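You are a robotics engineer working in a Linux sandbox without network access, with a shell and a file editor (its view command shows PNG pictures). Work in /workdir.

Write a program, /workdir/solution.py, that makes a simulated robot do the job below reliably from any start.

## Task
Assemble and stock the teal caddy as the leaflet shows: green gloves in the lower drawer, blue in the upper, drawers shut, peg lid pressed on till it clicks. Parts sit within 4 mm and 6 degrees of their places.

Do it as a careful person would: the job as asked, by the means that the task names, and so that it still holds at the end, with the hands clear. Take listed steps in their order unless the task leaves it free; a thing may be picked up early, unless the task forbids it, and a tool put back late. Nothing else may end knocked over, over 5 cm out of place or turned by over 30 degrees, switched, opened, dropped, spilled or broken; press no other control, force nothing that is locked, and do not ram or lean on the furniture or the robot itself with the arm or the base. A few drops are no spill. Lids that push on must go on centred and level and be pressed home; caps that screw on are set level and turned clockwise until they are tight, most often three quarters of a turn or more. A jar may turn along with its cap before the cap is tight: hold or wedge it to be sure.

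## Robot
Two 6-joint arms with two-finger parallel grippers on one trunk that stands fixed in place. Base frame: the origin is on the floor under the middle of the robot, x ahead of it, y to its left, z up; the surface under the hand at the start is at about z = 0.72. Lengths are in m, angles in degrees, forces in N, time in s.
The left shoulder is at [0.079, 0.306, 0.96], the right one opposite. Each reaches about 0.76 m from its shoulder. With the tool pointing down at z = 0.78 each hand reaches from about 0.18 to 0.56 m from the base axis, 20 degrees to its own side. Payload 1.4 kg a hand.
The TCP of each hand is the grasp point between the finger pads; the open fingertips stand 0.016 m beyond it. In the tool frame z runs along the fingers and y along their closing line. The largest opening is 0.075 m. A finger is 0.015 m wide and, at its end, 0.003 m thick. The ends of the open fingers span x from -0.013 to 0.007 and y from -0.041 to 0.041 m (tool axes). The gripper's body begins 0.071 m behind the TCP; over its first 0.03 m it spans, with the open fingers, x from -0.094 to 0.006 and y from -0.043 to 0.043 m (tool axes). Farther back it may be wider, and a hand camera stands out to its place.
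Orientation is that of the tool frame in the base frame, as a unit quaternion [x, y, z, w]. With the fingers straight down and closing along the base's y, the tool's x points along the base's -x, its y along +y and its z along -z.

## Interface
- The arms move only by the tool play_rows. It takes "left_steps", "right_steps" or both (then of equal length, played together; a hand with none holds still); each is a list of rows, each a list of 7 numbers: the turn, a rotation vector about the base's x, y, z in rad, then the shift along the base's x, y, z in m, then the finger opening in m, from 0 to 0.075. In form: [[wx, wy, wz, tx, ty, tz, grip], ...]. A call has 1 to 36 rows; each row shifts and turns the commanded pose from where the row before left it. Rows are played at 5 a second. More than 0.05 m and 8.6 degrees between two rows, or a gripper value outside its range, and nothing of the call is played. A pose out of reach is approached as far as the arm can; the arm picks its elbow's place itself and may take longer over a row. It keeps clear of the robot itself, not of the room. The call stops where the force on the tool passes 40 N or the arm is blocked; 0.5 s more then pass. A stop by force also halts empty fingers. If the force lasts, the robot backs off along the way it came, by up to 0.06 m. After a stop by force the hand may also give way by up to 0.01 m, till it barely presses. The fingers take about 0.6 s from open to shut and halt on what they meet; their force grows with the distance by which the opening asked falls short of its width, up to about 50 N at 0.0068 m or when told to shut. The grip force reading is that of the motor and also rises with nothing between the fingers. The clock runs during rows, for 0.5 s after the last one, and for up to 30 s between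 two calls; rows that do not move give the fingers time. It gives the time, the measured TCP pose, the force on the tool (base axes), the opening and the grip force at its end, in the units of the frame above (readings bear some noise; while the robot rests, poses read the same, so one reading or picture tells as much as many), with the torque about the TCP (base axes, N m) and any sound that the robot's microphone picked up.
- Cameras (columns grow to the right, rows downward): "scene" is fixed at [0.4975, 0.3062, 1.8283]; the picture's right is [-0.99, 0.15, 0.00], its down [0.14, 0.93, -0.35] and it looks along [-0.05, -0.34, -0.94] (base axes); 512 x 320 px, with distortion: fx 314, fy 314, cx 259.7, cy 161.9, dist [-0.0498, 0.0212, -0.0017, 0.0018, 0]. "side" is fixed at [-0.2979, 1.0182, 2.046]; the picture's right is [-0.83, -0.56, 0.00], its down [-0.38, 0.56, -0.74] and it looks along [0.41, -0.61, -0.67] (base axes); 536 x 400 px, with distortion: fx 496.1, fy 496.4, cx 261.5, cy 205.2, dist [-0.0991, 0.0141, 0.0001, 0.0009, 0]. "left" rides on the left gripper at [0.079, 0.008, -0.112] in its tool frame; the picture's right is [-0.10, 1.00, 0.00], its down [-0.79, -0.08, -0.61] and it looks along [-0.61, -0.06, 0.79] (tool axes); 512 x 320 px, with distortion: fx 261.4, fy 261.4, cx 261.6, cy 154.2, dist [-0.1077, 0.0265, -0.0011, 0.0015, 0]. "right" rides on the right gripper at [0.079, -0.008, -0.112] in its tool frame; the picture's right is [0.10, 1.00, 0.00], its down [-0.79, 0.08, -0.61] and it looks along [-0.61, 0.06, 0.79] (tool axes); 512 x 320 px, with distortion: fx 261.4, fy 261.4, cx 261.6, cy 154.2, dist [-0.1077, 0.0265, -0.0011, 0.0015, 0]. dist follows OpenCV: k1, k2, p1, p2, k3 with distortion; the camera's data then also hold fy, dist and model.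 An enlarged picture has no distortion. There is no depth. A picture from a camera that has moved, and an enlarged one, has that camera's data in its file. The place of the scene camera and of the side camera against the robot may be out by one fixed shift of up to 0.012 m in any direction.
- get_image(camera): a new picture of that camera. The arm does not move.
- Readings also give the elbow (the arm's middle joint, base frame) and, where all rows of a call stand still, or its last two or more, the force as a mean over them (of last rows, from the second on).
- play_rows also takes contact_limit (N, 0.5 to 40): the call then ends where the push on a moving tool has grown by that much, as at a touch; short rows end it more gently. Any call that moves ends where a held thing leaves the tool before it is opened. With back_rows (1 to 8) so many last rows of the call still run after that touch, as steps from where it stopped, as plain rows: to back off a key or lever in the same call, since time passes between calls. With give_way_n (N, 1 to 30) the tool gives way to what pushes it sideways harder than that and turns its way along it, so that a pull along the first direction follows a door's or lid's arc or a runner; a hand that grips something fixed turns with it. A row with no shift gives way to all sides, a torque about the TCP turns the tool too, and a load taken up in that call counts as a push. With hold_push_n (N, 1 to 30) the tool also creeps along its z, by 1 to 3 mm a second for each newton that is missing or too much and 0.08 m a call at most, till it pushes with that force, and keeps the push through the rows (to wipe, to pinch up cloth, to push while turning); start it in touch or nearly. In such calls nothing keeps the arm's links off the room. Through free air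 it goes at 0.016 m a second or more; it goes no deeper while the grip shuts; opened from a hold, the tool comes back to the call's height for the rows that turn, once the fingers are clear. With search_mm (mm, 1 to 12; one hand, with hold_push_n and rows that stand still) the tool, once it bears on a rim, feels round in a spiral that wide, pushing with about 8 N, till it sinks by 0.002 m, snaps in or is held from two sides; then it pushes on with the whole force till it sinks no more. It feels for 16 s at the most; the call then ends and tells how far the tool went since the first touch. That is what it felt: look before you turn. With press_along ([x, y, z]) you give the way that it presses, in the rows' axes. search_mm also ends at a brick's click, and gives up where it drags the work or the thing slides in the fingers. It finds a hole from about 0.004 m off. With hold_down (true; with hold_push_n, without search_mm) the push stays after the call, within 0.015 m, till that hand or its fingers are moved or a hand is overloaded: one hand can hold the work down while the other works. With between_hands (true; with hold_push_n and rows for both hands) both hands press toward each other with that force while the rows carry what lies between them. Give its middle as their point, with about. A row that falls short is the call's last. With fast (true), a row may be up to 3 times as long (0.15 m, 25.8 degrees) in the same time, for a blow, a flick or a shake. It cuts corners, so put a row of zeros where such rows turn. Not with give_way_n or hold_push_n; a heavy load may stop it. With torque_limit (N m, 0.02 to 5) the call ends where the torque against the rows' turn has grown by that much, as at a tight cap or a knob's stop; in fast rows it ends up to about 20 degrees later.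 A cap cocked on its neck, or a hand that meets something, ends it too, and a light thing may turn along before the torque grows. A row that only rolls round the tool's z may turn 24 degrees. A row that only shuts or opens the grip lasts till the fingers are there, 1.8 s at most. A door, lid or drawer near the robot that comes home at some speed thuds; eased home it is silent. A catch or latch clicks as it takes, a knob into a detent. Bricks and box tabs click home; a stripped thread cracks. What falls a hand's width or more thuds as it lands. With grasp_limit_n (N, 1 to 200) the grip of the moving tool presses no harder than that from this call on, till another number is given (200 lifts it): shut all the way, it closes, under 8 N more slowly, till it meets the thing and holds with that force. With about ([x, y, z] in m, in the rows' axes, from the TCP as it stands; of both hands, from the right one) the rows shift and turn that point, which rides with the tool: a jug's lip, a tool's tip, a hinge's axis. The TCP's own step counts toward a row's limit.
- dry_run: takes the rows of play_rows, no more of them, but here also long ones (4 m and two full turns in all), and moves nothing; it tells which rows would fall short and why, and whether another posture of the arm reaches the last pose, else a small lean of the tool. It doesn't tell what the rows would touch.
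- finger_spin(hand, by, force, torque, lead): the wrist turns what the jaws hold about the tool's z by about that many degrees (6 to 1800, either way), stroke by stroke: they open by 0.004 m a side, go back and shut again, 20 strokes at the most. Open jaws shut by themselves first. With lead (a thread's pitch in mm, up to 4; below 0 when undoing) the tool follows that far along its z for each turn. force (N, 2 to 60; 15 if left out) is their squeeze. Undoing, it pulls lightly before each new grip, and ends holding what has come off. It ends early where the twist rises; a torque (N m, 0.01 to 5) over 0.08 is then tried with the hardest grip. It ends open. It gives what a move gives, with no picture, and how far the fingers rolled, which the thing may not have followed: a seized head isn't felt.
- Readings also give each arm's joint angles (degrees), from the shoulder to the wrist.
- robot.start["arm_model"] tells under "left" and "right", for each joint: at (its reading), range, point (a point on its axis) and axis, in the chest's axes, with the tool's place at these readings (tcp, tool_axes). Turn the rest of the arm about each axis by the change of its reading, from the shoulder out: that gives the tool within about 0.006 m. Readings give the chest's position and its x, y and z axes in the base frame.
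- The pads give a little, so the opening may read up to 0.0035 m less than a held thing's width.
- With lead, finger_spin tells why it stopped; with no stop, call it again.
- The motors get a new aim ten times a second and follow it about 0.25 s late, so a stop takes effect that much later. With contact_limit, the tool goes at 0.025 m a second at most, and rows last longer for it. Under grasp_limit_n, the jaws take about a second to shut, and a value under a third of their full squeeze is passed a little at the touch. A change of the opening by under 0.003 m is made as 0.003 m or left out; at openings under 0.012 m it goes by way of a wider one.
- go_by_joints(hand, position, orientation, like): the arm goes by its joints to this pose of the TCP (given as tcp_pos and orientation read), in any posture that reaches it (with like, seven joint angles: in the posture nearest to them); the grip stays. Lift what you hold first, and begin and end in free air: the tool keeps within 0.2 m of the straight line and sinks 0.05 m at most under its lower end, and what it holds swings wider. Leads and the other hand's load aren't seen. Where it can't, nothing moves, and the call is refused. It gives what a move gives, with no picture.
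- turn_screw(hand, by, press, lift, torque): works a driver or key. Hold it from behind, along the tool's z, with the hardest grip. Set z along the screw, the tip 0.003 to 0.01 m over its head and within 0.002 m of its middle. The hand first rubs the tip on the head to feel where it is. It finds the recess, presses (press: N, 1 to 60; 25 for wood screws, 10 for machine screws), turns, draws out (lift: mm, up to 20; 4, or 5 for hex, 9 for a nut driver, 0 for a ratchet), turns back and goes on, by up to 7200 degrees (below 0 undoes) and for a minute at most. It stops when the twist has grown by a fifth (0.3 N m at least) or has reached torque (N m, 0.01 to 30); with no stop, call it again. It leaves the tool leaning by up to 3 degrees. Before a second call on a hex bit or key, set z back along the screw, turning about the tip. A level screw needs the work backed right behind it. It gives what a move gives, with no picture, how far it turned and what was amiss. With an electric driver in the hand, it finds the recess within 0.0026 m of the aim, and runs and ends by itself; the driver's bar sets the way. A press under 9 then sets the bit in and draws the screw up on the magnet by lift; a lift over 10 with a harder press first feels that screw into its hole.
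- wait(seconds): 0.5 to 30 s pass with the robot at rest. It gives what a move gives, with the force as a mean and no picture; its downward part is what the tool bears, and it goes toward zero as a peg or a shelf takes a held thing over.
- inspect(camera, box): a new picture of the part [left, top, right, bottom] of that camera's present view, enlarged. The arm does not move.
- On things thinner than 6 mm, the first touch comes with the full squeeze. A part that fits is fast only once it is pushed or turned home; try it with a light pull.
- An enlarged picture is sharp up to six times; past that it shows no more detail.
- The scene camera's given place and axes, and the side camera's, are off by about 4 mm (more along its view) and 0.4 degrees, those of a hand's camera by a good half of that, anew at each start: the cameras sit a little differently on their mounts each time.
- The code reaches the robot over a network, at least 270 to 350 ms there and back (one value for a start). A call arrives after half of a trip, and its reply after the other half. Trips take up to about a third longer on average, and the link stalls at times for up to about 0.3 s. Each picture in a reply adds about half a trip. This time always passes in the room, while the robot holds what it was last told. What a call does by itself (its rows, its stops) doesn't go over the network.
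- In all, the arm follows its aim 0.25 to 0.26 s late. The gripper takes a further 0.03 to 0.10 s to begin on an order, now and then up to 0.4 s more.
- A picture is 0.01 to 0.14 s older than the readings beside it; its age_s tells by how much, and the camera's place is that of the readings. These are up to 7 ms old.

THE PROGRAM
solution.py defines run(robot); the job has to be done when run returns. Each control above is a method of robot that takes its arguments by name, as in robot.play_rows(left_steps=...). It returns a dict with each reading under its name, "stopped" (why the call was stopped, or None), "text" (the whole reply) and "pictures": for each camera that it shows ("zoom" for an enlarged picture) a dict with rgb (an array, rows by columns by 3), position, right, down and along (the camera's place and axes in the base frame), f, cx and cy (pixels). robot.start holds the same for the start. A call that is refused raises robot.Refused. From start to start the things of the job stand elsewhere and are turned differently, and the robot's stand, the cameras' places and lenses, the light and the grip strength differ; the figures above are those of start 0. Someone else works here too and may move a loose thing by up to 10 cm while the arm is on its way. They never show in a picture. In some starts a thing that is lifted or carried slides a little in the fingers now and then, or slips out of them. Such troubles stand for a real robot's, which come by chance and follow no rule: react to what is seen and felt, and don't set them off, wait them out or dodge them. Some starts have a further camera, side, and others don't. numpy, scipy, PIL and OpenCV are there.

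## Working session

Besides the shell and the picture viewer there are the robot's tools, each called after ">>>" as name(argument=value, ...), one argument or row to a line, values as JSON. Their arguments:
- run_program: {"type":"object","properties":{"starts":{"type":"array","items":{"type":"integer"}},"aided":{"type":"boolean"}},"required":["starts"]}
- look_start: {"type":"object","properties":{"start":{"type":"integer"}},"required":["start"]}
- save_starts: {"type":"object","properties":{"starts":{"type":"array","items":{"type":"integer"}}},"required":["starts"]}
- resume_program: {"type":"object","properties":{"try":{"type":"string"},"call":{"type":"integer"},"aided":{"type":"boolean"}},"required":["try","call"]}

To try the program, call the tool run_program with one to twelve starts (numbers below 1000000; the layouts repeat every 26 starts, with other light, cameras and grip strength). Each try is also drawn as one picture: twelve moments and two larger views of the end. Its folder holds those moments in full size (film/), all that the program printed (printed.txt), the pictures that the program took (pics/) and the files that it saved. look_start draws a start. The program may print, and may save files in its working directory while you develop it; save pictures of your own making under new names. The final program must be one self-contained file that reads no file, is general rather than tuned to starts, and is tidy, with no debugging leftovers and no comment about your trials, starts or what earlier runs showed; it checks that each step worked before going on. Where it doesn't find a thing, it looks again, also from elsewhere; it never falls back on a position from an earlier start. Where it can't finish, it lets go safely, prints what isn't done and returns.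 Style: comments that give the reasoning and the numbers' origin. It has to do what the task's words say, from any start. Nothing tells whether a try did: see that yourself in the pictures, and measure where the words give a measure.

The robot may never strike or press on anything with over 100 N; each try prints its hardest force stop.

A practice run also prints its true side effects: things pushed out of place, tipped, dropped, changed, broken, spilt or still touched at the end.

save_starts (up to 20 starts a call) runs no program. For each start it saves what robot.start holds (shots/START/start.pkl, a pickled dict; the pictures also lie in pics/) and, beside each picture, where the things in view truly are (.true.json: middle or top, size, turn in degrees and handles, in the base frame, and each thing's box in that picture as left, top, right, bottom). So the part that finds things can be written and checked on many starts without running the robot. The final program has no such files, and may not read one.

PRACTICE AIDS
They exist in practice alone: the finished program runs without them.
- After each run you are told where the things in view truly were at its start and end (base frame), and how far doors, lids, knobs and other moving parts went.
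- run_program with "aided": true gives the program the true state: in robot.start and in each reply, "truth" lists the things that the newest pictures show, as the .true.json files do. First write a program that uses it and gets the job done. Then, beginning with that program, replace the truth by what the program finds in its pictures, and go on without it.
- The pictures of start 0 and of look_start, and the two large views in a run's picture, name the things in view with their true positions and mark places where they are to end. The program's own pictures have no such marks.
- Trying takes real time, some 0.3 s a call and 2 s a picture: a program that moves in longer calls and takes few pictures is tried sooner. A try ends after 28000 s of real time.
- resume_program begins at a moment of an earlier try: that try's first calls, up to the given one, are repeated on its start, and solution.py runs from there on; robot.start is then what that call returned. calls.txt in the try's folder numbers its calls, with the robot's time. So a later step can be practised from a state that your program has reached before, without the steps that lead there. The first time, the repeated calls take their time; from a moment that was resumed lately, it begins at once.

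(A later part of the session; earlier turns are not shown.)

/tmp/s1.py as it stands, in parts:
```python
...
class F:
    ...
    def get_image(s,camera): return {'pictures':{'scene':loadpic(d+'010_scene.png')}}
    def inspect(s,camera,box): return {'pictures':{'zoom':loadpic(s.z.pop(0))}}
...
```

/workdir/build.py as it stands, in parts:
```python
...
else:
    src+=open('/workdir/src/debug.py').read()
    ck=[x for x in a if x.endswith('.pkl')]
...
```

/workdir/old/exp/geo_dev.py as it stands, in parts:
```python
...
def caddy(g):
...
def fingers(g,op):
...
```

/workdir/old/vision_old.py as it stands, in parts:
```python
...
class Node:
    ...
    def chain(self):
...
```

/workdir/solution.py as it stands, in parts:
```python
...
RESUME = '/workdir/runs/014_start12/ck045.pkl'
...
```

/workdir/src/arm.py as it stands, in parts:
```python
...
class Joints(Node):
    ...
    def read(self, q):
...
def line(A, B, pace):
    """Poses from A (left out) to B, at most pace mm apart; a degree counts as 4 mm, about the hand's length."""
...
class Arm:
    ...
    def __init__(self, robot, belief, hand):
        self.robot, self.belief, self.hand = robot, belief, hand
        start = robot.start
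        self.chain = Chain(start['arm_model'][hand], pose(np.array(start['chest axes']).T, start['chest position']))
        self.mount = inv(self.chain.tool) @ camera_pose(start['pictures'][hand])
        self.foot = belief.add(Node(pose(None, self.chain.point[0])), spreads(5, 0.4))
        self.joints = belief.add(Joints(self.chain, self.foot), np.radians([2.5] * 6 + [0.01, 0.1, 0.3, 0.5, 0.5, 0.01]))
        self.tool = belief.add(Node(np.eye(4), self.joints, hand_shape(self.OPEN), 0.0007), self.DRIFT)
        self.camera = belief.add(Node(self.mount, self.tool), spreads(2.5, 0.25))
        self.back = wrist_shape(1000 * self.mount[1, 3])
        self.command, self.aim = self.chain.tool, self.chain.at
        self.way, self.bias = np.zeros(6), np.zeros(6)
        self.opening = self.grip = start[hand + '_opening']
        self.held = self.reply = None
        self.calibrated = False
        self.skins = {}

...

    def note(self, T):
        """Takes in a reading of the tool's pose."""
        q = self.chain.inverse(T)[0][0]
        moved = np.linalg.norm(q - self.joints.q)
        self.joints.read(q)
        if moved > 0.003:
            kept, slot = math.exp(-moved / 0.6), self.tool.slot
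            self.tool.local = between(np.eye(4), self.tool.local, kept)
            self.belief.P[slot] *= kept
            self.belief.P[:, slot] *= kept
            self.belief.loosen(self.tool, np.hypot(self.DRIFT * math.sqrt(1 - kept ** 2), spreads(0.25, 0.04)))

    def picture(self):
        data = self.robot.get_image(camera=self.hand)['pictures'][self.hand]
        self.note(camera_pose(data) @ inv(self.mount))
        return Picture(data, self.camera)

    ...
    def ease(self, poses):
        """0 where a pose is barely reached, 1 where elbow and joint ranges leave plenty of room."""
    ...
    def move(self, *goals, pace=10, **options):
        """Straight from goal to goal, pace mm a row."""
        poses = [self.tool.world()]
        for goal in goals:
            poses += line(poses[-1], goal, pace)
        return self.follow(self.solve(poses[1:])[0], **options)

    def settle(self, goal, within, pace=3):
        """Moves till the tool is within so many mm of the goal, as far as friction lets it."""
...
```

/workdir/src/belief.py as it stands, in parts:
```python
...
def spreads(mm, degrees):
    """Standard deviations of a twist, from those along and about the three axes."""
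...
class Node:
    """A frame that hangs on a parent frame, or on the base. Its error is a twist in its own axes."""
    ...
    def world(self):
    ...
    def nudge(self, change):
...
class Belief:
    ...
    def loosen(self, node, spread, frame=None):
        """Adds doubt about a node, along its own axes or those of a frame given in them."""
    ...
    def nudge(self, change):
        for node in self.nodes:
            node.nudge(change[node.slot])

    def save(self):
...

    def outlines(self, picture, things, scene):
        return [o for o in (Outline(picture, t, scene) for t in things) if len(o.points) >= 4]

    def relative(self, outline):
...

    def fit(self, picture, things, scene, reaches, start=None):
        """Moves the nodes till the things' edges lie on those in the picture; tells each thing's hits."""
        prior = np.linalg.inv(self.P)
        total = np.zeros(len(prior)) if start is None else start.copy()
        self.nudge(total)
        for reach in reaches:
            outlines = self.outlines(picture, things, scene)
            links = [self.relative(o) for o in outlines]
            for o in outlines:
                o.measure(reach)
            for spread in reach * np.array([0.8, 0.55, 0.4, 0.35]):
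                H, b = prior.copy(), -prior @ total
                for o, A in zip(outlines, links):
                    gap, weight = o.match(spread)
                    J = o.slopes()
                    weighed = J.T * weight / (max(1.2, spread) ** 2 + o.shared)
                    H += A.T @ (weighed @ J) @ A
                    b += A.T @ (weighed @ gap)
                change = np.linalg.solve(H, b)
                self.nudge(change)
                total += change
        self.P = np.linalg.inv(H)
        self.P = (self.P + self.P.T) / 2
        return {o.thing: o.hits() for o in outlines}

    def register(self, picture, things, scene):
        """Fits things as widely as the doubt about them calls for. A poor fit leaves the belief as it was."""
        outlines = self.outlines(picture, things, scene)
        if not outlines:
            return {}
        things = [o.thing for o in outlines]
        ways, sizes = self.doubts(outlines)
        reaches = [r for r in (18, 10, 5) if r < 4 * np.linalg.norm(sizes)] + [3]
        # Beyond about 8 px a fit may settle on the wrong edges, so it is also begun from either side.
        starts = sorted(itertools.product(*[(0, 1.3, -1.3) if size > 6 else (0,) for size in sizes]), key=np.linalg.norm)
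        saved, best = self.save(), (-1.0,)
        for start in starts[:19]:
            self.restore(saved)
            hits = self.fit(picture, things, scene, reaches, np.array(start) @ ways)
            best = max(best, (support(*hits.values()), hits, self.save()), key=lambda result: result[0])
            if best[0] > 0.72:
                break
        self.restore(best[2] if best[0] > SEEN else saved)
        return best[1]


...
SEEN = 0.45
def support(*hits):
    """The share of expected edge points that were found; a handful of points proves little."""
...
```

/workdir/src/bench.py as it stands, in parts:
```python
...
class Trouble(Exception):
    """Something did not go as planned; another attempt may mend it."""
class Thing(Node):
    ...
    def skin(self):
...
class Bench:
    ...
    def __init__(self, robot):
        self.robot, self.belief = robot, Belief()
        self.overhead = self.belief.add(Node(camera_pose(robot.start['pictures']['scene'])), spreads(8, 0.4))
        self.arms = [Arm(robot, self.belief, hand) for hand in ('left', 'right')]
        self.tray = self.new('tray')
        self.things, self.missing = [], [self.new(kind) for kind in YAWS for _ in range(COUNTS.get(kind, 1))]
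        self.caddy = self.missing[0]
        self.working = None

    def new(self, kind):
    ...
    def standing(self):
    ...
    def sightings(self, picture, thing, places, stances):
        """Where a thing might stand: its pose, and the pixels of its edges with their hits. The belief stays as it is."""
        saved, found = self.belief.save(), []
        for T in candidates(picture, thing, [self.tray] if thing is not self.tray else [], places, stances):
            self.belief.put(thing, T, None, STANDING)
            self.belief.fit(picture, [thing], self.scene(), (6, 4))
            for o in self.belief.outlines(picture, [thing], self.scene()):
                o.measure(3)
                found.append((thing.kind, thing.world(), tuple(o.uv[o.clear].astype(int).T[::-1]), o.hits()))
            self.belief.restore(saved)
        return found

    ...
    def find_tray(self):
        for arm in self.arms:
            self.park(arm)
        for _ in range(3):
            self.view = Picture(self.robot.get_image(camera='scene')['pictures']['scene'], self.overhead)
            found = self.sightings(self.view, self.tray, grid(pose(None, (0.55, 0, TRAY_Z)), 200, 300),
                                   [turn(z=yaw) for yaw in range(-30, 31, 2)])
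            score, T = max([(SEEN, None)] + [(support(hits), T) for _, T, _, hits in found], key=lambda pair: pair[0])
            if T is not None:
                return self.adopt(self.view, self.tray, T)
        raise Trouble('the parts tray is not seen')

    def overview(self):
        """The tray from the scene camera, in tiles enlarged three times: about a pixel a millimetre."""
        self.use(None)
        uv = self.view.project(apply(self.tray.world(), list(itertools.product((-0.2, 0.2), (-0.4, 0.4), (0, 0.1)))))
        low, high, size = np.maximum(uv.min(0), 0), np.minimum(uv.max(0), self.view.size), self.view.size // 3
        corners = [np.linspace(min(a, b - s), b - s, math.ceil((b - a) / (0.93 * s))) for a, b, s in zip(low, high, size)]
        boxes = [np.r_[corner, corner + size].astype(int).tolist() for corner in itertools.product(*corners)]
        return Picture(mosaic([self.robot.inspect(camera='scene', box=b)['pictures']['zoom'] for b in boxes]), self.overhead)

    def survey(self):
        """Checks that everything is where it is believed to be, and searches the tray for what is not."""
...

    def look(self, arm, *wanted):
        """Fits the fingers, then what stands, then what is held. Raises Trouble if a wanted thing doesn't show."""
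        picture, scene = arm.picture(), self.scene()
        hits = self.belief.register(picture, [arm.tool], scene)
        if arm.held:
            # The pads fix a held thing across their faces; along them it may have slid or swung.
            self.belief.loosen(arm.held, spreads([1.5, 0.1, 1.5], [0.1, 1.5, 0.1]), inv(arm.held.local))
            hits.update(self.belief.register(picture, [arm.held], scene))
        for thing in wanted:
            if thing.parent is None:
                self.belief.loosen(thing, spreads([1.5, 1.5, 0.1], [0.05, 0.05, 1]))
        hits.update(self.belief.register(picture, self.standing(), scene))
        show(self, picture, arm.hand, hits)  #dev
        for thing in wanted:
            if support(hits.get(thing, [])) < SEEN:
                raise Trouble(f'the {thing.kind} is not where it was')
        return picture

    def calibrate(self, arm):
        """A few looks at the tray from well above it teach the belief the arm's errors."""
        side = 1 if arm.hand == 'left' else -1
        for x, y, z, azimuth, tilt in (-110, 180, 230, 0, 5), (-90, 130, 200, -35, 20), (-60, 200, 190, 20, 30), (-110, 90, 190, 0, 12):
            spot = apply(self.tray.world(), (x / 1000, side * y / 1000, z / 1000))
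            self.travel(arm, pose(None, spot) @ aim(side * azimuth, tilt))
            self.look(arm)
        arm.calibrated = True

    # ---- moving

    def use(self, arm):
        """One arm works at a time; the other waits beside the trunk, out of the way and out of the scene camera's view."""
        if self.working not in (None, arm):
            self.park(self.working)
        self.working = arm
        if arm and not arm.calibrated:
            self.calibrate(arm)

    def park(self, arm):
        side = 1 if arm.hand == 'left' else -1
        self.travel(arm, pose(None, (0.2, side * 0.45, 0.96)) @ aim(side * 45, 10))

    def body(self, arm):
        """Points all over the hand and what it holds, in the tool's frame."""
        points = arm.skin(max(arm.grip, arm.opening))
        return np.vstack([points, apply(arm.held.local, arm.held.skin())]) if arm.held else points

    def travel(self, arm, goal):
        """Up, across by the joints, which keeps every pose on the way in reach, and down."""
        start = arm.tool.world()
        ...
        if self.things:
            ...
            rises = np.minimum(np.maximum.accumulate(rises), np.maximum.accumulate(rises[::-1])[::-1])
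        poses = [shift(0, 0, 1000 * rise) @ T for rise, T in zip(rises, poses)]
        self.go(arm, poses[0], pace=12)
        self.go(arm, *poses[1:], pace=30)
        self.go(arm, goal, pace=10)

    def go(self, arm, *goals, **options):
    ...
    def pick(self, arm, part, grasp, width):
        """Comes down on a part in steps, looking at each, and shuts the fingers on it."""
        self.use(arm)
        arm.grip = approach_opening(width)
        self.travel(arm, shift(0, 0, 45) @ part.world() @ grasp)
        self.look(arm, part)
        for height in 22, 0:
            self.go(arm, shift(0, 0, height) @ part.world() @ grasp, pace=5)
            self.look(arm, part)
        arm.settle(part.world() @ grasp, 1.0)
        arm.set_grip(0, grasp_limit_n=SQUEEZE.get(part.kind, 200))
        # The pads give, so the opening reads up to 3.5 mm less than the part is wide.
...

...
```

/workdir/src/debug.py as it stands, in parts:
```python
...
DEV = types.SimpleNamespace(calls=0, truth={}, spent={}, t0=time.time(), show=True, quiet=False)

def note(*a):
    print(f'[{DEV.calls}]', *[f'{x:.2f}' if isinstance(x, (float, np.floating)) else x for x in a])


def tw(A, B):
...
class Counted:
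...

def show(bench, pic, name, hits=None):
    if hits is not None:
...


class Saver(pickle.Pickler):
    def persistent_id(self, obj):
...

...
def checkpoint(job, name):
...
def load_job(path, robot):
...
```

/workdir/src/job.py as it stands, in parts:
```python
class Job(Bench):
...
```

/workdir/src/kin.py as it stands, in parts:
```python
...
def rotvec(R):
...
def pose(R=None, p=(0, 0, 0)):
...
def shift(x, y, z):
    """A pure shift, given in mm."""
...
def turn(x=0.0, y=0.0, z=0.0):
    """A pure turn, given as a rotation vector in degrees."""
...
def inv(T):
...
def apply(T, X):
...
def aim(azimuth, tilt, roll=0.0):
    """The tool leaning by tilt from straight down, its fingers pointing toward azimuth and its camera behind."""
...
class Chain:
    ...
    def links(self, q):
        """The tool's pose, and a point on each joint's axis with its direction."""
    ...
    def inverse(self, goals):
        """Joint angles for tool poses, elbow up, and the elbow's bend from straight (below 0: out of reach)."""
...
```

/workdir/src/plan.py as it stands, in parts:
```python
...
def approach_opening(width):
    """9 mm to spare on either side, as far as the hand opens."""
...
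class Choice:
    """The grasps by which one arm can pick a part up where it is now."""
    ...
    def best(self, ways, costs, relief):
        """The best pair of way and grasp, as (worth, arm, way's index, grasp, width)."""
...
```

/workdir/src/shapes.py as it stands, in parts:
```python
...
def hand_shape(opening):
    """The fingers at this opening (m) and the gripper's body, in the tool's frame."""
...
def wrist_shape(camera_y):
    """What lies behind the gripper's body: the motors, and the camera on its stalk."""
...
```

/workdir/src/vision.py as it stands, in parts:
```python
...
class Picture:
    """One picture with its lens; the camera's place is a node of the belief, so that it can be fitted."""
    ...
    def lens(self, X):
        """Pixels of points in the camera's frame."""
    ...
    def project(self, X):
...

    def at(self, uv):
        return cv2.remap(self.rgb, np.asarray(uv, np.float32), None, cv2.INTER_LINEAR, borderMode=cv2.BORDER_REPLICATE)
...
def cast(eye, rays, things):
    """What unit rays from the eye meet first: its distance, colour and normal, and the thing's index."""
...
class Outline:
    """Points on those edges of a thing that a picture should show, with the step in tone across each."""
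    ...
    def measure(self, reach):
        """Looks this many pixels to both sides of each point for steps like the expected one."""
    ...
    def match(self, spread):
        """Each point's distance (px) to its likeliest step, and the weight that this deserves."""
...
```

View /workdir/v/a.png

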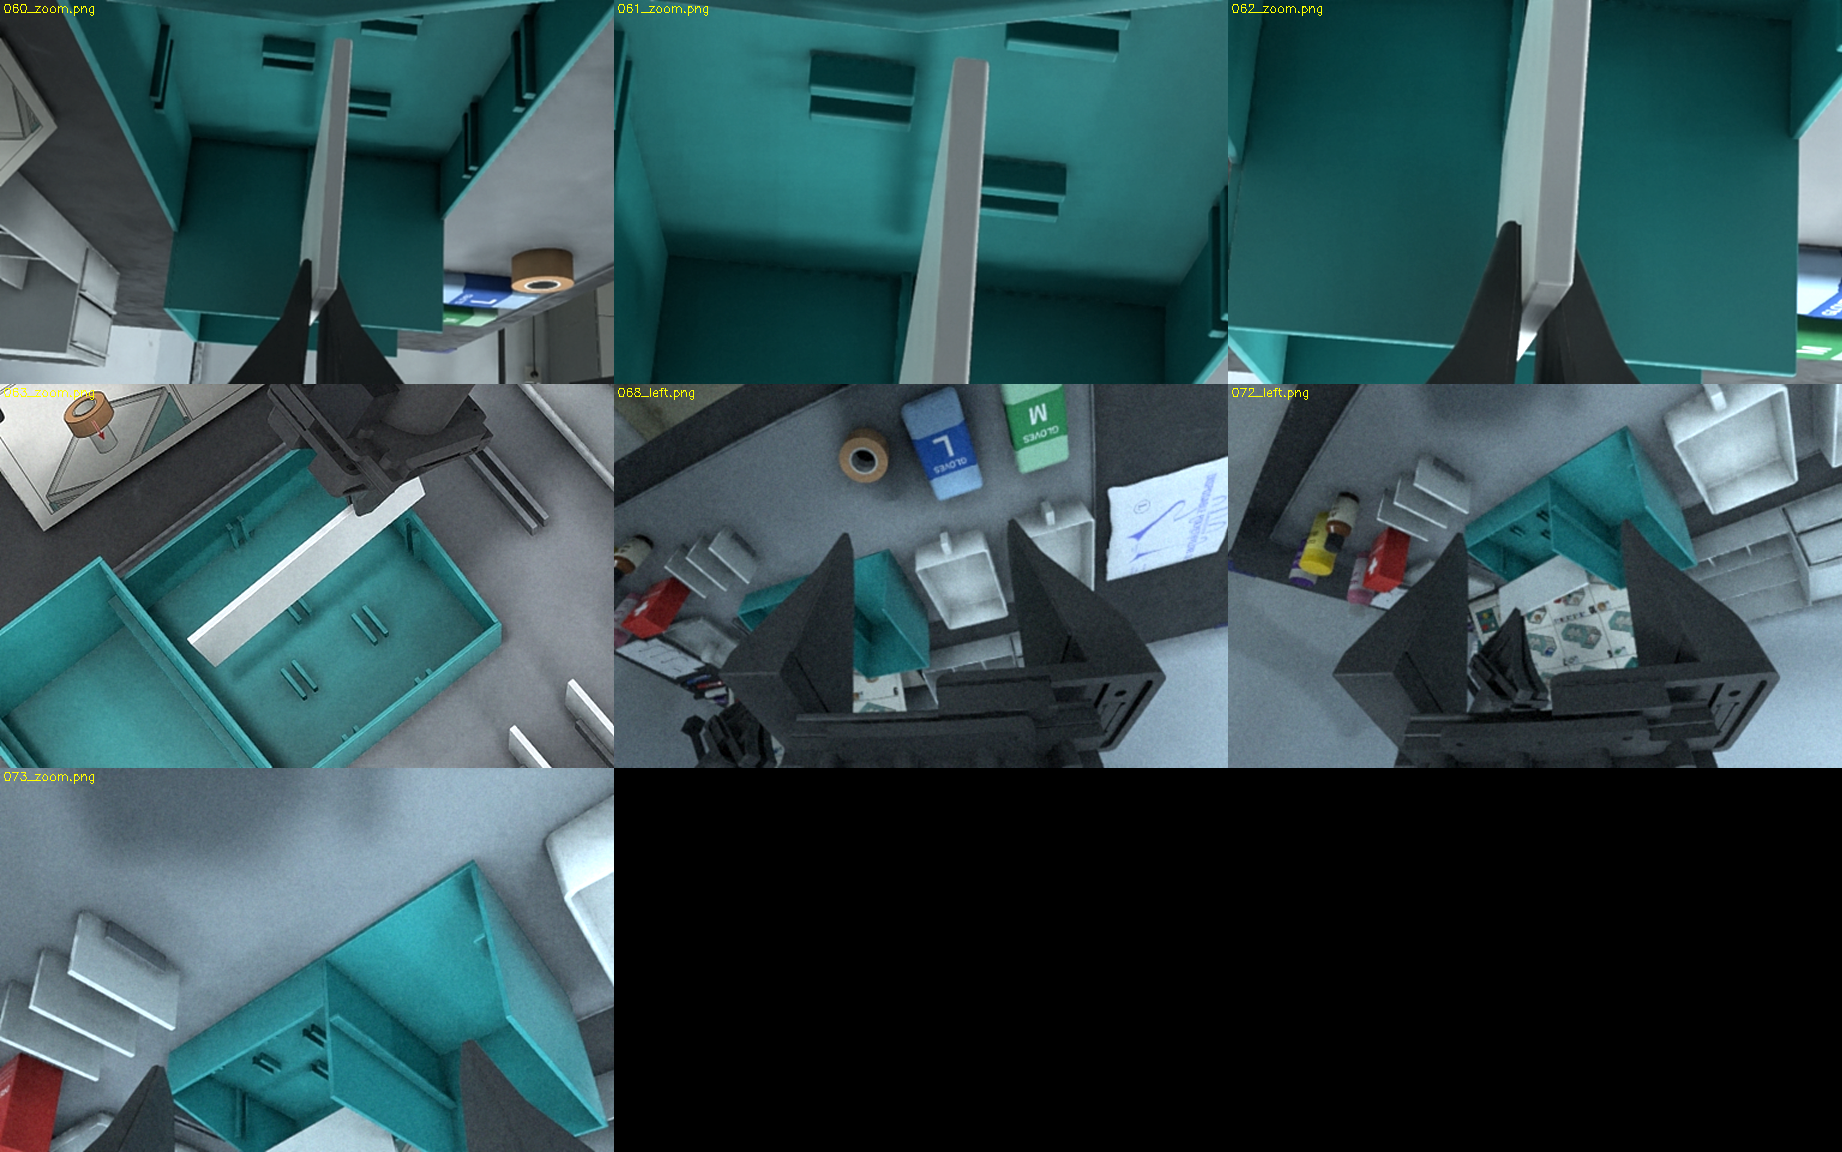

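```bash
cd /workdir
python3 - <<'EOF'
s=open('src/belief.py').read()
s=s.replace('''    def outlines(self, picture, things, scene):
        return [o for o in (Outline(picture, t, scene) for t in things) if len(o.points) >= 4]
''','''    def outlines(self, pictures, things, scene):
        return [o for o in (Outline(p, t, scene) for p in pictures for t in things if p.shows(t)) if len(o.points) >= 4]
''')
s=s.replace("def fit(self, picture, things, scene, reaches, start=None):","def fit(self, pictures, things, scene, reaches, start=None):")
s=s.replace("those in the picture; tells","those in the pictures; tells")
s=s.replace("outlines = self.outlines(picture, things, scene)","outlines = self.outlines(pictures, things, scene)")
s=s.replace("        return {o.thing: o.hits() for o in outlines}","        return {t: np.concatenate([[]] + [o.hits() for o in outlines if o.thing is t]) for t in things}")
s=s.replace("def register(self, picture, things, scene):","def register(self, pictures, things, scene):")
s=s.replace("        things = [o.thing for o in outlines]\n","        things = list(dict.fromkeys(o.thing for o in outlines))\n")
s=s.replace("hits = self.fit(picture, things,","hits = self.fit(pictures, things,")
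s=s.replace('''        for node in self.nodes:
            node.nudge(change[node.slot])''','''        for node in self.nodes:
            if np.abs(change[node.slot]).max() > 1e-6:
                node.nudge(change[node.slot])''')
open('src/belief.py','w').write(s)

s=open('src/vision.py').read()
s=s.replace('''    def at(self, uv):''','''    def shows(self, thing):
        """False where a thing surely lies outside the picture."""
        X = apply(inv(self.node.world()) @ thing.world(), np.vstack([s.corners for s in thing.solids]))
        uv = self.lens(X)
        return X[:, 2].max() > 0 and (uv.max(0) > 0).all() and (uv.min(0) < self.size).all()

    def box_round(self, X):
        """The part of the picture that holds these points, for an enlargement of five times at the most."""
        uv = np.clip(self.project(X), 0, self.size)
        half = self.size / 2 * np.clip((np.ptp(uv, axis=0) / self.size).max(), 0.2, 1)
        middle = np.clip((uv.min(0) + uv.max(0)) / 2, half, self.size - half)
        return np.r_[middle - half, middle + half].astype(int).tolist()

    def at(self, uv):''')
open('src/vision.py','w').write(s)

s=open('src/arm.py').read()
s=s.replace('''    def picture(self):
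        data = self.robot.get_image(camera=self.hand)['pictures'][self.hand]
''','''    def picture(self, points=None):
        """The camera's whole view, or the part round these points enlarged."""
        if points is None:
            data = self.robot.get_image(camera=self.hand)['pictures'][self.hand]
        else:
            data = self.robot.inspect(camera=self.hand, box=self.view.box_round(points))['pictures']['zoom']
''')
s=s.replace("        self.back = wrist_shape(","        self.view = Picture(start['pictures'][hand], self.camera)\n        self.back = wrist_shape(")
s=s.replace("self.calibrated = False","self.calibrated = self.parked = False")
s=s.replace('''    def note(self, T):''','''    def bones(self, T):
        """Points along the arm and the hand's camera with the tool at T."""
        P = self.chain.links(self.chain.inverse(T)[0][0])[1]
        joints = np.vstack([P[[1, 2, 3, 5]], apply(T, [(-0.04, 0, -0.09), (0, 0, -0.02), self.mount[:3, 3]])])
        return np.vstack([np.linspace(a, b, 6) for a, b in zip(joints, joints[1:])])

    def note(self, T):''')
s=s.replace('''        poses = [self.tool.world()]
        for goal in goals:''','''        poses, self.parked = [self.tool.world()], False
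        for goal in goals:''')
open('src/arm.py','w').write(s)

s=open('src/bench.py').read()
s=s.replace("self.belief.fit(picture, [thing]","self.belief.fit([picture], [thing]").replace("self.belief.outlines(picture, [thing]","self.belief.outlines([picture], [thing]")
s=s.replace("        self.working = None\n","        self.watcher = None\n")
s=s.replace('''        for arm in self.arms:
            self.park(arm)
        for _ in range(3):''','''        self.use()
        for _ in range(3):''').replace("self.use(None)","self.use()")
a=s.index("    def look(self"); b=s.index("    def calibrate(")
s=s[:a]+'''    def look(self, arm, *wanted):
        """Fits the fingers, then what stands, then what is held. Raises Trouble if a wanted thing doesn't show."""
        pictures, scene, held = [arm.picture()], self.scene(), arm.held
        hits = self.belief.register(pictures, [arm.tool], scene)
        if held and self.watcher:
            pictures.append(self.watcher.picture(apply(held.world(), list(itertools.product(
                *zip(held.low - (0.03, 0.03, 0.05), held.high + (0.03, 0.03, 0.015)))))))
        for thing in wanted:
            if thing.parent is None:
                self.belief.loosen(thing, spreads([1.5, 1.5, 0.1], [0.05, 0.05, 1]))
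        hits.update(self.belief.register(pictures, self.standing(), scene))
        if held:
            # The pads fix a held thing across their faces; along them it may have slid or swung.
            self.belief.loosen(held, spreads([3, 0.1, 3], [0.1, 5, 0.1]), inv(held.local))
            hits.update(self.belief.register(pictures, [held], scene))
        show(self, pictures, arm.hand, hits)  #dev
        for thing in wanted:
            if support(hits.get(thing, [])) < SEEN:
                raise Trouble(f'the {thing.kind} is not where it was')

    def watch(self, worker, plate, T, tools):
        """A hand's camera sees a held plate edge on, so the other hand is set to look at its face, near pose T."""
        arm = self.arms[worker is self.arms[0]]
        scene = [Node(T, None, plate.solids), Node(tools[-1], None, hand_shape(0.004) + worker.back), self.caddy]
        points = apply(T, plate.skin()[::40])
        bones = np.vstack([worker.bones(tool) for tool in tools])

        def merit(view):
            eye = apply(view, arm.mount[:3, 3])
            rays = (points - eye) / np.linalg.norm(points - eye, axis=1)[:, None]
            gap = np.linalg.norm(arm.bones(view)[:, None] - bones, axis=2).min()
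            # Hands and links are up to 0.11 m thick; a view from 30 degrees off the plate's plane is good enough.
            return min(np.mean(cast(eye, rays, scene)[3] == 0), (gap - 0.12) / 0.05, 2 * abs(rays.mean(0) @ T[:3, 1]))

        # At a tilt of 68 degrees less its elevation the camera has the plate in view below the fingers.
        views = np.array([pose(None, points.mean(0)) @ turn(z=azimuth) @ turn(y=elevation) @ shift(-distance, 0, 0) @ turn(y=-elevation)
                          @ aim(0, 68 - elevation) @ pose(None, -arm.mount[:3, 3]) for azimuth in range(-90, 91, 10)
                          for elevation in (36, 44, 52) for distance in (340, 400, 460)])
        views = views[arm.ease(views) > 0.3]
        merits = [merit(view) for view in views]
        if self.watcher is not arm or merit(arm.tool.world()) < max(merits) - 0.15:
            self.use(arm)
            self.travel(arm, views[np.argmax(merits)])
            self.look(arm)
        self.watcher = arm
        note('watch', merit(arm.tool.world()), max(merits), arm.tool.world()[:3, 3] * 1000)  #dev

'''+s[b:]
a=s.index("    def use(self"); b=s.index("    def body(")
s=s[:a]+'''    def use(self, *arms):
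        """Arms that aren't needed wait beside the trunk, out of the way and out of the scene camera's view."""
        for arm in self.arms:
            if arm not in arms and not arm.parked:
                side = 1 if arm.hand == 'left' else -1
                self.travel(arm, pose(None, (0.2, side * 0.45, 0.96)) @ aim(side * 45, 10))
                arm.parked, self.watcher = True, None
        for arm in arms:
            if arm and not arm.calibrated:
                self.calibrate(arm)

'''+s[b:]
s=s.replace('''        poses = [shift(0, 0, 1000 * rise) @ T for rise, T in zip(rises, poses)]
        self.go(arm, poses[0], pace=12)
        self.go(arm, *poses[1:], pace=30)
        self.go(arm, goal, pace=10)
''','''        poses = [shift(0, 0, 1000 * rise) @ T for rise, T in zip(rises, poses)]
        # Each corner is named twice, so that the lagging arm doesn't cut it.
        up, down = line(start, poses[0], 14), line(poses[-1], goal, 12)
        self.go(arm, *up, *poses[:-1:3], poses[-1], poses[-1], *down, pace=34)
''')
s=s.replace('''        self.use(arm)
        arm.grip = approach_opening(width)''','''        self.use(arm, self.watcher)
        arm.grip = approach_opening(width)''')
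s=s.replace('''        for height in 22, 0:
            self.go(arm, shift(0, 0, height) @ part.world() @ grasp, pace=5)
            self.look(arm, part)
        arm.settle(part.world() @ grasp, 1.0)
''','''        self.go(arm, shift(0, 0, 20) @ part.world() @ grasp, pace=7)
        self.look(arm, part)
        self.go(arm, part.world() @ grasp, pace=5)
        arm.settle(part.world() @ grasp, 1.8)
''')
open('src/bench.py','w').write(s)

s=open('src/debug.py').read()
a=s.index("def show("); b=s.index("class Saver")
s=s[:a]+'''def show(bench, pics, name, hits=None):
    if hits is not None:
        note('look', name, ' '.join(f"{getattr(t, 'kind', 'hand')}:{support(h):.2f}/{len(h)}" for t, h in hits.items() if len(h) > 8 and 'holder' not in getattr(t, 'kind', '')))
    if not DEV.show:
        return
    ims, scene = [], bench.scene()
    for pic in pics if isinstance(pics, list) else [pics]:
        scale = 1.5 if pic.size[1] < 400 else 1
        im = cv2.resize(np.clip(pic.rgb[:, :, ::-1] * 1.3, 0, 255).astype(np.uint8), None, fx=scale, fy=scale, interpolation=cv2.INTER_CUBIC)
        for o in bench.belief.outlines([pic], scene[1:], scene):
            o.measure(3)
            for (u, v), w, s in zip((o.uv + 0.5) * scale - 0.5, o.match(2.0)[1], o.clear):
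                cv2.circle(im, (int(round(u)), int(round(v))), 1, (0, 255, 0) if w > 0.25 else ((0, 0, 255) if s else (255, 0, 255)), -1)
        ims.append(im)
    cv2.imwrite(f'o{DEV.calls:03d}_{name}.jpg', np.hstack(ims), [cv2.IMWRITE_JPEG_QUALITY, 88])


def true_of(name):
    return [(np.array(t['centre']) * 1000, t['yaw'], t['tilt']) for t in DEV.truth or [] if name in t['name']]


'''+s[b:]
open('src/debug.py','w').write(s)
EOF
cat > t/a.py <<'EOF'
def run(robot):
    robot = Counted(robot)
    job = Job(robot)
    job.find_tray()
    job.survey()
    part = [t for t in job.things if t.kind == 'long'][0]
    arm = job.arms[1]
    job.use(arm)
    relief = job.relief()
    seats = [job.caddy.world() @ shift(0, -51, 3) @ turn(z=y) for y in (90, -90)]
    choice = Choice(arm, part, relief)
    value, _, way, grasp, width = choice.best([[shift(0, 0, 65) @ s, s] for s in seats], [0, 0], job.relief(part))
    note(value, way, tw(np.eye(4), grasp))
    seat = lambda: job.caddy.world() @ shift(0, -51, 3) @ turn(z=(90, -90)[way])
    job.watch(arm, part, seat() @ shift(0, 0, 50), [part.world() @ grasp, seat() @ shift(0, 0, 110) @ grasp, seat() @ shift(0, 0, 50) @ grasp])
    job.way, job.grasp = way, grasp
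    checkpoint(job, 'calibrated')
    job.pick(arm, part, grasp, width)
    job.travel(arm, seat() @ shift((-10, 10)[way], 0, 78) @ inv(part.local))
    job.look(arm, part, job.caddy)
    note('in hand', tw(inv(grasp), part.local), 'off', tw(seat(), part.world()), true_of('long'), true_of('caddy'))
    checkpoint(job, 'above')
EOF
python3 build.py t/a.py
```

```text
(no output)
```

>>> run_program(
  starts=[12,10,21],
  aided=true,
)

```text
start 12: the program ran to its end; ended at 93 s after 37 calls; force stops 0; side effects: org long is still touched; picture: runs/016_start12/film.png
truly, at the start (base frame, m): long divider middle [0.57, -0.21, 0.753], turned 0.0 degrees; short divider middle [0.405, -0.07, 0.747], turned -90.0 degrees; short divider middle [0.405, -0.112, 0.747], turned -90.0 degrees; short divider middle [0.405, -0.154, 0.747], turned -90.0 degrees; white drawer middle [0.565, 0.32, 0.746], turned -90.0 degrees; white drawer middle [0.565, 0.193, 0.746], turned -90.0 degrees; green glove bundle middle [0.38, 0.325, 0.734], turned -90.0 degrees; blue glove bundle middle [0.38, 0.23, 0.734], turned -90.0 degrees; plaster tape roll middle [0.355, 0.15, 0.736], turned -90.0 degrees; pink lotion bottle middle [0.43, -0.335, 0.78], turned -90.0 degrees; red dressing carton middle [0.43, -0.255, 0.764], turned -90.0 degrees; brown antiseptic bottle middle [0.345, -0.205, 0.763], turned -90.0 degrees; yellow cotton bud tub middle [0.345, -0.27, 0.764], turned -90.0 degrees; purple gauze roll middle [0.345, -0.34, 0.761], turned -90.0 degrees; peg lid middle [0.575, -0.31, 0.746], turned -90.0 degrees; grey parts tray middle [0.48, -0.005, 0.729], turned -90.0 degrees
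truly, at the end (base frame, m): long divider middle [0.562, -0.078, 0.831], turned 90.0 degrees; short divider middle [0.405, -0.07, 0.747], turned -90.0 degrees; short divider middle [0.405, -0.112, 0.747], turned -90.0 degrees; short divider middle [0.405, -0.154, 0.747], turned -90.0 degrees; white drawer middle [0.565, 0.32, 0.746], turned -90.0 degrees; white drawer middle [0.565, 0.193, 0.746], turned -90.0 degrees; green glove bundle middle [0.38, 0.325, 0.734], turned -90.0 degrees; blue glove bundle middle [0.38, 0.23, 0.734], turned -90.0 degrees; plaster tape roll middle [0.355, 0.15, 0.736], turned -90.0 degrees; pink lotion bottle middle [0.43, -0.335, 0.78], turned -90.0 degrees; red dressing carton middle [0.43, -0.255, 0.764], turned -90.0 degrees; brown antiseptic bottle middle [0.345, -0.205, 0.763], turned -90.0 degrees; yellow cotton bud tub middle [0.345, -0.27, 0.764], turned -90.0 degrees; purple gauze roll middle [0.345, -0.34, 0.761], turned -90.0 degrees; peg lid middle [0.575, -0.31, 0.746], turned -90.0 degrees; teal caddy middle [0.565, -0.017, 0.776], turned -90.0 degrees
]   l tcp [369.8  171.69 953.4 ] lag [ 1.14 -0.04 -0.6 ] F [-0.5, -0.2, -0.8] op 75.00 
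[20] look left hand:0.73/127 long:0.62/22 tape:0.95/72 green:0.85/71 blue:0.78/75 short:0.84/21 short:0.75/14 drawer:0.80/49 caddy:0.79/265 drawer:0.74/75
[21]   l tcp [387.74 122.29 923.88] lag [-0.53 -0.23 -0.09] F [1.3, -1.3, 1.1] op 75.00 
[22] look left hand:0.77/126 short:0.81/17 short:0.83/19 brown:0.77/31 pink:0.84/28 short:0.79/19 yellow:0.73/24 purple:0.68/24 lid:0.66/12 red:0.77/30 drawer:0.88/35 caddy:0.80/221 drawer:0.75/105
[23]   l tcp [416.32 193.94 912.93] lag [-1.1   1.49 -1.28] F [-0.5, -0.3, -0.6] op 75.00 
[24] look left hand:0.72/155 short:0.76/14 drawer:0.70/81 caddy:0.71/214 drawer:0.76/76
[25]   l tcp [366.99  82.05 915.49] lag [ 0.17 -0.56  1.59] F [-1.0, 0.7, -0.8] op 75.00 
[26] look left hand:0.77/124 long:0.67/24 tape:0.79/15 green:0.78/44 blue:0.83/51 short:0.85/23 short:0.85/22 short:0.71/14 lid:0.83/53 red:0.83/19 drawer:0.55/78 caddy:0.73/275 drawer:0.69/41
[27]   l tcp [420.28 -25.82 951.99] lag [ 0.62 -0.46  1.02] F [-1.2, 2.1, -1.8] op 75.00 
[28] look left hand:0.72/162 long:0.73/22 pink:0.86/46 lid:0.74/52 red:0.79/46 caddy:0.75/248 drawer:0.79/40
[28] watch 0.95 0.95 [419.19 -25.54 951.7 ]
[28] checkpoint calibrated real 121 s, cpu 22 s {'play_rows': array([ 12.  ,  73.91, 173.  ]), 'get_image': array([10.  , 13.41,  0.  ]), 'inspect': array([6.  , 8.02, 0.  ])}
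[29]   r tcp [ 515.98 -209.63  822.7 ] lag [ 1.25  0.99 -1.31] F [-0.4, 0.9, 0.3] op 22.40 
[30] look right hand:0.76/193 long:0.86/38 lid:0.77/128 caddy:0.89/216
[31]   r tcp [ 515.86 -210.23  798.47] lag [ 0.58  0.36 -0.55] F [-0.4, -0.4, 0.0] op 22.40 
[32] look right hand:0.72/193 long:0.78/29 lid:0.73/83 red:0.69/63 caddy:0.92/233
[33]   r tcp [ 514.48 -212.42  779.32] lag [-0.7  -1.41  0.3 ] F [0.6, -0.1, 0.2] op 22.40 
[34]   r tcp [ 513.88 -211.34  778.02] lag [-0.6  1.1 -1.3] F [-0.4, 0.9, 0.7] op 3.00 
[35]   r tcp [ 559.64 -128.54  859.37] lag [-0.97  1.18  0.09] F [7.9, 0.6, 0.1] op 3.00 
[37] look right hand:0.66/158 tape:0.76/76 green:0.70/16 blue:0.80/35 short:0.69/9 short:0.85/23 caddy:0.76/476 lid:0.58/78 long:0.92/174
[37] in hand [-1.31  0.1  -0.4   0.06 -0.62 -0.07] off [10.21 -3.27 75.   -0.18 -0.95  0.02] [(array([562., -78., 831.]), 90.0, 1)] [(array([565., -17., 776.]), -90.0, 0)]
[37] checkpoint above real 161 s, cpu 23 s {'play_rows': array([ 17.  , 105.92, 239.  ]), 'get_image': array([13.  , 18.08,  0.  ]), 'inspect': array([7.  , 9.77, 0.  ])}

start 10: the program ran to its end; ended at 88 s after 37 calls; force stops 0; side effects: org long is still touched; picture: runs/016_start10/film.png
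truly, at the start (base frame, m): long divider middle [0.57, -0.21, 0.753], turned 0.0 degrees; short divider middle [0.405, -0.07, 0.747], turned -90.0 degrees; short divider middle [0.405, -0.112, 0.747], turned -90.0 degrees; short divider middle [0.405, -0.154, 0.747], turned -90.0 degrees; white drawer middle [0.565, 0.32, 0.746], turned -90.0 degrees; white drawer middle [0.565, 0.193, 0.746], turned -90.0 degrees; green glove bundle middle [0.38, 0.325, 0.734], turned -90.0 degrees; blue glove bundle middle [0.38, 0.23, 0.734], turned -90.0 degrees; plaster tape roll middle [0.355, 0.15, 0.736], turned -90.0 degrees; pink lotion bottle middle [0.43, -0.335, 0.78], turned -90.0 degrees; red dressing carton middle [0.43, -0.255, 0.764], turned -90.0 degrees; brown antiseptic bottle middle [0.345, -0.205, 0.763], turned -90.0 degrees; yellow cotton bud tub middle [0.345, -0.27, 0.764], turned -90.0 degrees; purple gauze roll middle [0.345, -0.34, 0.761], turned -90.0 degrees; peg lid middle [0.575, -0.31, 0.746], turned -90.0 degrees; grey parts tray middle [0.48, -0.005, 0.729], turned -90.0 degrees
truly, at the end (base frame, m): long divider middle [0.563, -0.079, 0.828], turned 90.0 degrees; short divider middle [0.405, -0.07, 0.747], turned -90.0 degrees; short divider middle [0.405, -0.112, 0.747], turned -90.0 degrees; short divider middle [0.405, -0.154, 0.747], turned -90.0 degrees; white drawer middle [0.565, 0.32, 0.746], turned -90.0 degrees; white drawer middle [0.565, 0.193, 0.746], turned -90.0 degrees; green glove bundle middle [0.38, 0.325, 0.734], turned -90.0 degrees; blue glove bundle middle [0.38, 0.23, 0.734], turned -90.0 degrees; plaster tape roll middle [0.355, 0.15, 0.736], turned -90.0 degrees; pink lotion bottle middle [0.43, -0.335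, 0.78], turned -90.0 degrees; red dressing carton middle [0.43, -0.255, 0.764], turned -90.0 degrees; brown antiseptic bottle middle [0.345, -0.205, 0.763], turned -90.0 degrees; yellow cotton bud tub middle [0.345, -0.27, 0.764], turned -90.0 degrees; purple gauze roll middle [0.345, -0.34, 0.761], turned -90.0 degrees; peg lid middle [0.575, -0.31, 0.746], turned -90.0 degrees; teal caddy middle [0.565, -0.017, 0.776], turned -90.0 degrees
.8 ] lag [-1.79 -1.59  1.8 ] F [-4.4, 0.8, -1.9] op 74.90 
[20] look left hand:0.73/126 blue:0.86/58 tape:0.90/40 long:0.72/28 green:0.84/50 short:0.83/20 short:0.83/20 short:0.69/14 lid:0.88/38 drawer:0.63/103 caddy:0.80/243 drawer:0.68/30
[21]   l tcp [403.08 121.33 922.55] lag [ 0.88  0.07 -1.37] F [0.6, 0.6, 0.1] op 74.90 
[22] look left hand:0.75/124 long:0.66/9 brown:0.81/30 short:0.81/17 short:0.83/19 yellow:0.79/24 lid:0.63/16 red:0.78/33 purple:0.69/21 pink:0.81/24 drawer:0.56/126 caddy:0.83/227 drawer:0.88/36
[23]   l tcp [430.89 192.62 913.77] lag [ 0.31  1.77 -0.68] F [-0.4, -0.2, 0.2] op 74.90 
[24] look left hand:0.70/162 short:0.44/14 drawer:0.70/90 caddy:0.70/212 drawer:0.73/68
[25]   l tcp [379.27  80.44 913.93] lag [-0.95 -1.15  0.03] F [-1.2, 1.0, 0.3] op 74.90 
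[26] look left hand:0.74/123 blue:0.77/50 tape:0.84/21 long:0.70/24 green:0.70/49 short:0.85/22 short:0.84/21 short:0.35/14 lid:0.81/55 red:0.78/18 drawer:0.66/57 caddy:0.70/266 drawer:0.65/70
[27]   l tcp [428.22 -53.61 952.42] lag [ 0.31 -0.55  1.99] F [-0.5, 0.2, -0.4] op 74.90 
[28] look left hand:0.68/161 long:0.83/32 lid:0.74/59 red:0.83/40 pink:0.64/24 drawer:0.67/30 caddy:0.73/233
[28] watch 0.96 0.96 [427.9  -53.23 950.4 ]
[28] checkpoint calibrated real 112 s, cpu 19 s {'play_rows': array([ 12.  ,  69.17, 169.  ]), 'get_image': array([10.  , 12.57,  0.  ]), 'inspect': array([6.  , 7.57, 0.  ])}
[29]   r tcp [ 530.25 -211.93  826.49] lag [ 3.57 -0.61  2.46] F [-0.3, -0.6, 0.2] op 22.10 
[30] look right hand:0.73/180 long:0.79/31 lid:0.67/113 red:0.88/30 caddy:0.90/213
[31]   r tcp [ 525.75 -212.57  796.85] lag [-1.7  -1.36 -2.09] F [0.1, 0.3, 1.2] op 22.10 
[32] look right hand:0.70/180 long:0.68/20 red:0.61/106 caddy:0.91/198
[33]   r tcp [ 526.79 -211.99  779.48] lag [-0.66 -0.61  0.54] F [0.5, 0.5, 0.1] op 22.10 
[34]   r tcp [ 526.77 -212.19  779.22] lag [-0.  -0.2 -0.3] F [-0.1, -0.1, -0.2] op 2.90 
[35]   r tcp [ 577.56 -129.85  870.09] lag [5.86 0.15 9.6 ] F [-8.2, -0.2, 0.1] op 2.90 
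[37] look right hand:0.68/152 blue:0.80/35 tape:0.69/83 green:0.79/17 short:0.86/25 short:0.82/24 caddy:0.78/446 lid:0.68/36 long:0.91/174
[37] in hand [ 0.81 -0.25 -0.73 -0.14  0.51 -0.14] off [-11.5    2.    71.88  -0.01   0.96   0.16] [(array([563., -79., 828.]), 90.0, 1)] [(array([565., -17., 776.]), -90.0, 0)]
[37] checkpoint above real 152 s, cpu 20 s {'play_rows': array([ 17.  , 101.86, 232.  ]), 'get_image': array([13.  , 16.78,  0.  ]), 'inspect': array([7.  , 8.88, 0.  ])}

start 21: the program ran to its end; ended at 88 s after 37 calls; force stops 0; side effects: org long is still touched; picture: runs/016_start21/film.png
truly, at the start (base frame, m): long divider middle [0.57, -0.21, 0.753], turned 0.0 degrees; short divider middle [0.405, -0.07, 0.747], turned -90.0 degrees; short divider middle [0.405, -0.112, 0.747], turned -90.0 degrees; short divider middle [0.405, -0.154, 0.747], turned -90.0 degrees; white drawer middle [0.565, 0.32, 0.746], turned -90.0 degrees; white drawer middle [0.565, 0.193, 0.746], turned -90.0 degrees; green glove bundle middle [0.38, 0.325, 0.734], turned -90.0 degrees; blue glove bundle middle [0.38, 0.23, 0.734], turned -90.0 degrees; plaster tape roll middle [0.355, 0.15, 0.736], turned -90.0 degrees; pink lotion bottle middle [0.43, -0.335, 0.78], turned -90.0 degrees; red dressing carton middle [0.43, -0.255, 0.764], turned -90.0 degrees; brown antiseptic bottle middle [0.345, -0.205, 0.763], turned -90.0 degrees; yellow cotton bud tub middle [0.345, -0.27, 0.764], turned -90.0 degrees; purple gauze roll middle [0.345, -0.34, 0.761], turned -90.0 degrees; peg lid middle [0.575, -0.31, 0.746], turned -90.0 degrees; grey parts tray middle [0.48, -0.005, 0.729], turned -90.0 degrees
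truly, at the end (base frame, m): long divider middle [0.563, -0.078, 0.827], turned 90.0 degrees; short divider middle [0.405, -0.07, 0.747], turned -90.0 degrees; short divider middle [0.405, -0.112, 0.747], turned -90.0 degrees; short divider middle [0.405, -0.154, 0.747], turned -90.0 degrees; white drawer middle [0.565, 0.32, 0.746], turned -90.0 degrees; white drawer middle [0.565, 0.193, 0.746], turned -90.0 degrees; green glove bundle middle [0.38, 0.325, 0.734], turned -90.0 degrees; blue glove bundle middle [0.38, 0.23, 0.734], turned -90.0 degrees; plaster tape roll middle [0.355, 0.15, 0.736], turned -90.0 degrees; pink lotion bottle middle [0.43, -0.335, 0.78], turned -90.0 degrees; red dressing carton middle [0.43, -0.255, 0.764], turned -90.0 degrees; brown antiseptic bottle middle [0.345, -0.205, 0.763], turned -90.0 degrees; yellow cotton bud tub middle [0.345, -0.27, 0.764], turned -90.0 degrees; purple gauze roll middle [0.345, -0.34, 0.761], turned -90.0 degrees; peg lid middle [0.575, -0.31, 0.746], turned -90.0 degrees; teal caddy middle [0.565, -0.017, 0.776], turned -90.0 degrees
[20] look left hand:0.70/127 long:0.68/28 tape:0.92/83 blue:0.91/81 drawer:0.73/39 green:0.87/67 short:0.83/19 short:0.83/19 drawer:0.70/99 red:0.75/12 lid:0.86/47 short:0.83/19 caddy:0.78/217
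[21]   l tcp [382.36 127.56 924.55] lag [-0.   -0.12  0.5 ] F [1.3, -0.6, 0.3] op 74.90 
[22] look left hand:0.76/126 long:0.71/10 drawer:0.90/37 brown:0.75/31 yellow:0.81/24 short:0.81/17 short:0.81/17 drawer:0.75/124 red:0.80/30 lid:0.66/15 purple:0.68/24 pink:0.79/24 short:0.83/19 caddy:0.79/227
[23]   l tcp [412.76 198.13 912.59] lag [-0.29 -0.35 -1.58] F [-0.3, -0.6, -0.5] op 74.90 
[24] look left hand:0.69/165 drawer:0.71/81 drawer:0.79/86 caddy:0.69/216
[25]   l tcp [362.91  89.88 915.66] lag [0.36 0.75 1.9 ] F [-0.2, 0.1, 0.2] op 74.90 
[26] look left hand:0.77/124 long:0.73/24 tape:0.83/20 blue:0.81/51 drawer:0.61/83 green:0.76/47 short:0.85/23 short:0.85/23 drawer:0.69/54 red:0.82/18 lid:0.86/59 short:0.84/21 caddy:0.74/262
[27]   l tcp [369.1   -5.57 985.55] lag [ 0.77 -2.42 -1.42] F [0.3, 0.5, 0.4] op 74.90 
[28] look left hand:0.72/162 long:0.77/26 yellow:0.82/26 short:0.75/12 drawer:0.85/56 red:0.87/43 lid:0.75/55 purple:0.68/34 pink:0.78/42 caddy:0.67/267
[28] watch 0.91 0.93 [368.73  -6.51 984.73]
[28] checkpoint calibrated real 111 s, cpu 19 s {'play_rows': array([ 12.  ,  66.72, 168.  ]), 'get_image': array([10.  , 12.83,  0.  ]), 'inspect': array([6.  , 7.84, 0.  ])}
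[29]   r tcp [ 512.22 -203.84  824.35] lag [2.52 1.6  0.46] F [-1.0, -0.4, -0.1] op 22.00 
[30] look right hand:0.74/191 long:0.90/45 lid:0.79/131 caddy:0.89/215
[31]   r tcp [ 509.   -204.94  798.62] lag [-0.57  0.66 -0.38] F [0.5, 0.2, 0.9] op 22.00 
[32] look right hand:0.76/191 long:0.82/33 red:0.65/59 lid:0.77/90 caddy:0.89/238
[33]   r tcp [ 508.89 -205.64  779.31] lag [-0.73 -0.06  0.31] F [-0.5, -1.0, 0.9] op 22.00 
[34]   r tcp [ 509.78 -206.1   778.97] lag [ 0.9 -0.5 -0.3] F [-0.8, 0.6, 0.4] op 2.90 
[35]   r tcp [ 555.85 -124.83  854.25] lag [ 0.13 -1.49 -6.17] F [0.9, -0.1, 0.3] op 2.90 
[37] look right hand:0.64/185 tape:0.72/71 blue:0.85/36 green:0.70/16 short:0.69/9 short:0.87/27 short:0.86/24 caddy:0.75/471 lid:0.51/67 long:0.92/174
[37] in hand [-0.63  0.06 -1.12  0.05 -0.47 -0.06] off [10.31 -2.46 70.56 -0.59 -0.74 -0.24] [(array([563., -78., 827.]), 90.0, 1)] [(array([565., -17., 776.]), -90.0, 0)]
[37] checkpoint above real 150 s, cpu 21 s {'play_rows': array([ 17.  ,  98.21, 233.  ]), 'get_image': array([13.  , 17.15,  0.  ]), 'inspect': array([7.  , 9.37, 0.  ])}
```

```bash
cd /workdir && python3 - <<'EOF'
s=open('src/debug.py').read()
s=s.replace('''def note(*a):
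    print(f'[{DEV.calls}]', *[f'{x:.2f}' if isinstance(x, (float, np.floating)) else x for x in a])
''','''def note(*a, out=False):
    words = [f'[{DEV.calls}]'] + [f'{x:.2f}' if isinstance(x, (float, np.floating)) else x for x in a]
    with open('log.txt', 'a') as f:
        print(*words, file=f)
    if out:
        print(*words)
''')
s=s.replace("return [(np.array(t['centre']) * 1000, t['yaw'], t['tilt']) for t","return [(*(round(1000 * v) for v in t['centre']), t['yaw'], t['tilt']) for t")
open('src/debug.py','w').write(s)
EOF
cat > t/b.py <<'EOF'
def run(robot):
    robot = Counted(robot)
    job = load_job(RESUME, robot)
    L, arm = job.arms
    part, way = arm.held, job.way
    F = turn(z=180 * way)
    half = 75.5
    seat = lambda: job.caddy.world() @ shift(0, -51, 3) @ turn(z=90)
    at = lambda a, c, h, p=0: seat() @ shift(a - half, c, h) @ turn(y=p) @ shift(half, 0, 0) @ F @ inv(part.local)
    def see(name):
        job.look(arm, part, job.caddy)
        T = inv(seat()) @ part.world() @ F
        note(name, 'near', apply(T, (-half / 1000, 0, 0)) * 1000, 'far', apply(T, (half / 1000, 0, 0)) * 1000, 'roll', np.degrees(rotvec(T[:3, :3])[0]),
             'hand', tw(inv(job.grasp), part.local)[[0, 2, 4]], 'F', arm.reply['right_ft_force'], true_of('long'), true_of('caddy'), out=True)
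    job.go(arm, at(-4, 0, 62, 2), pace=3)
    see('A')
    job.go(arm, at(1.5, 0, 61, 2), pace=2, free=False)
    see('advanced')
    job.go(arm, at(1.5, 0, 52, 2), at(0.5, 0, 40, 1), pace=2, free=False)
    see('down')
    job.go(arm, *[at(0.5, 3 * math.sin(k * math.pi / 4), 39, 0.5) for k in range(17)], free=False)
    see('swept')
    job.go(arm, at(0, 0, 20), pace=3, free=False)
    see('half')
    job.go(arm, at(0, 0, -2), pace=3, free=False)
    see('bottom')
EOF
python3 build.py t/b.py runs/016_start12/ck037.pkl
```

```text
(no output)
```

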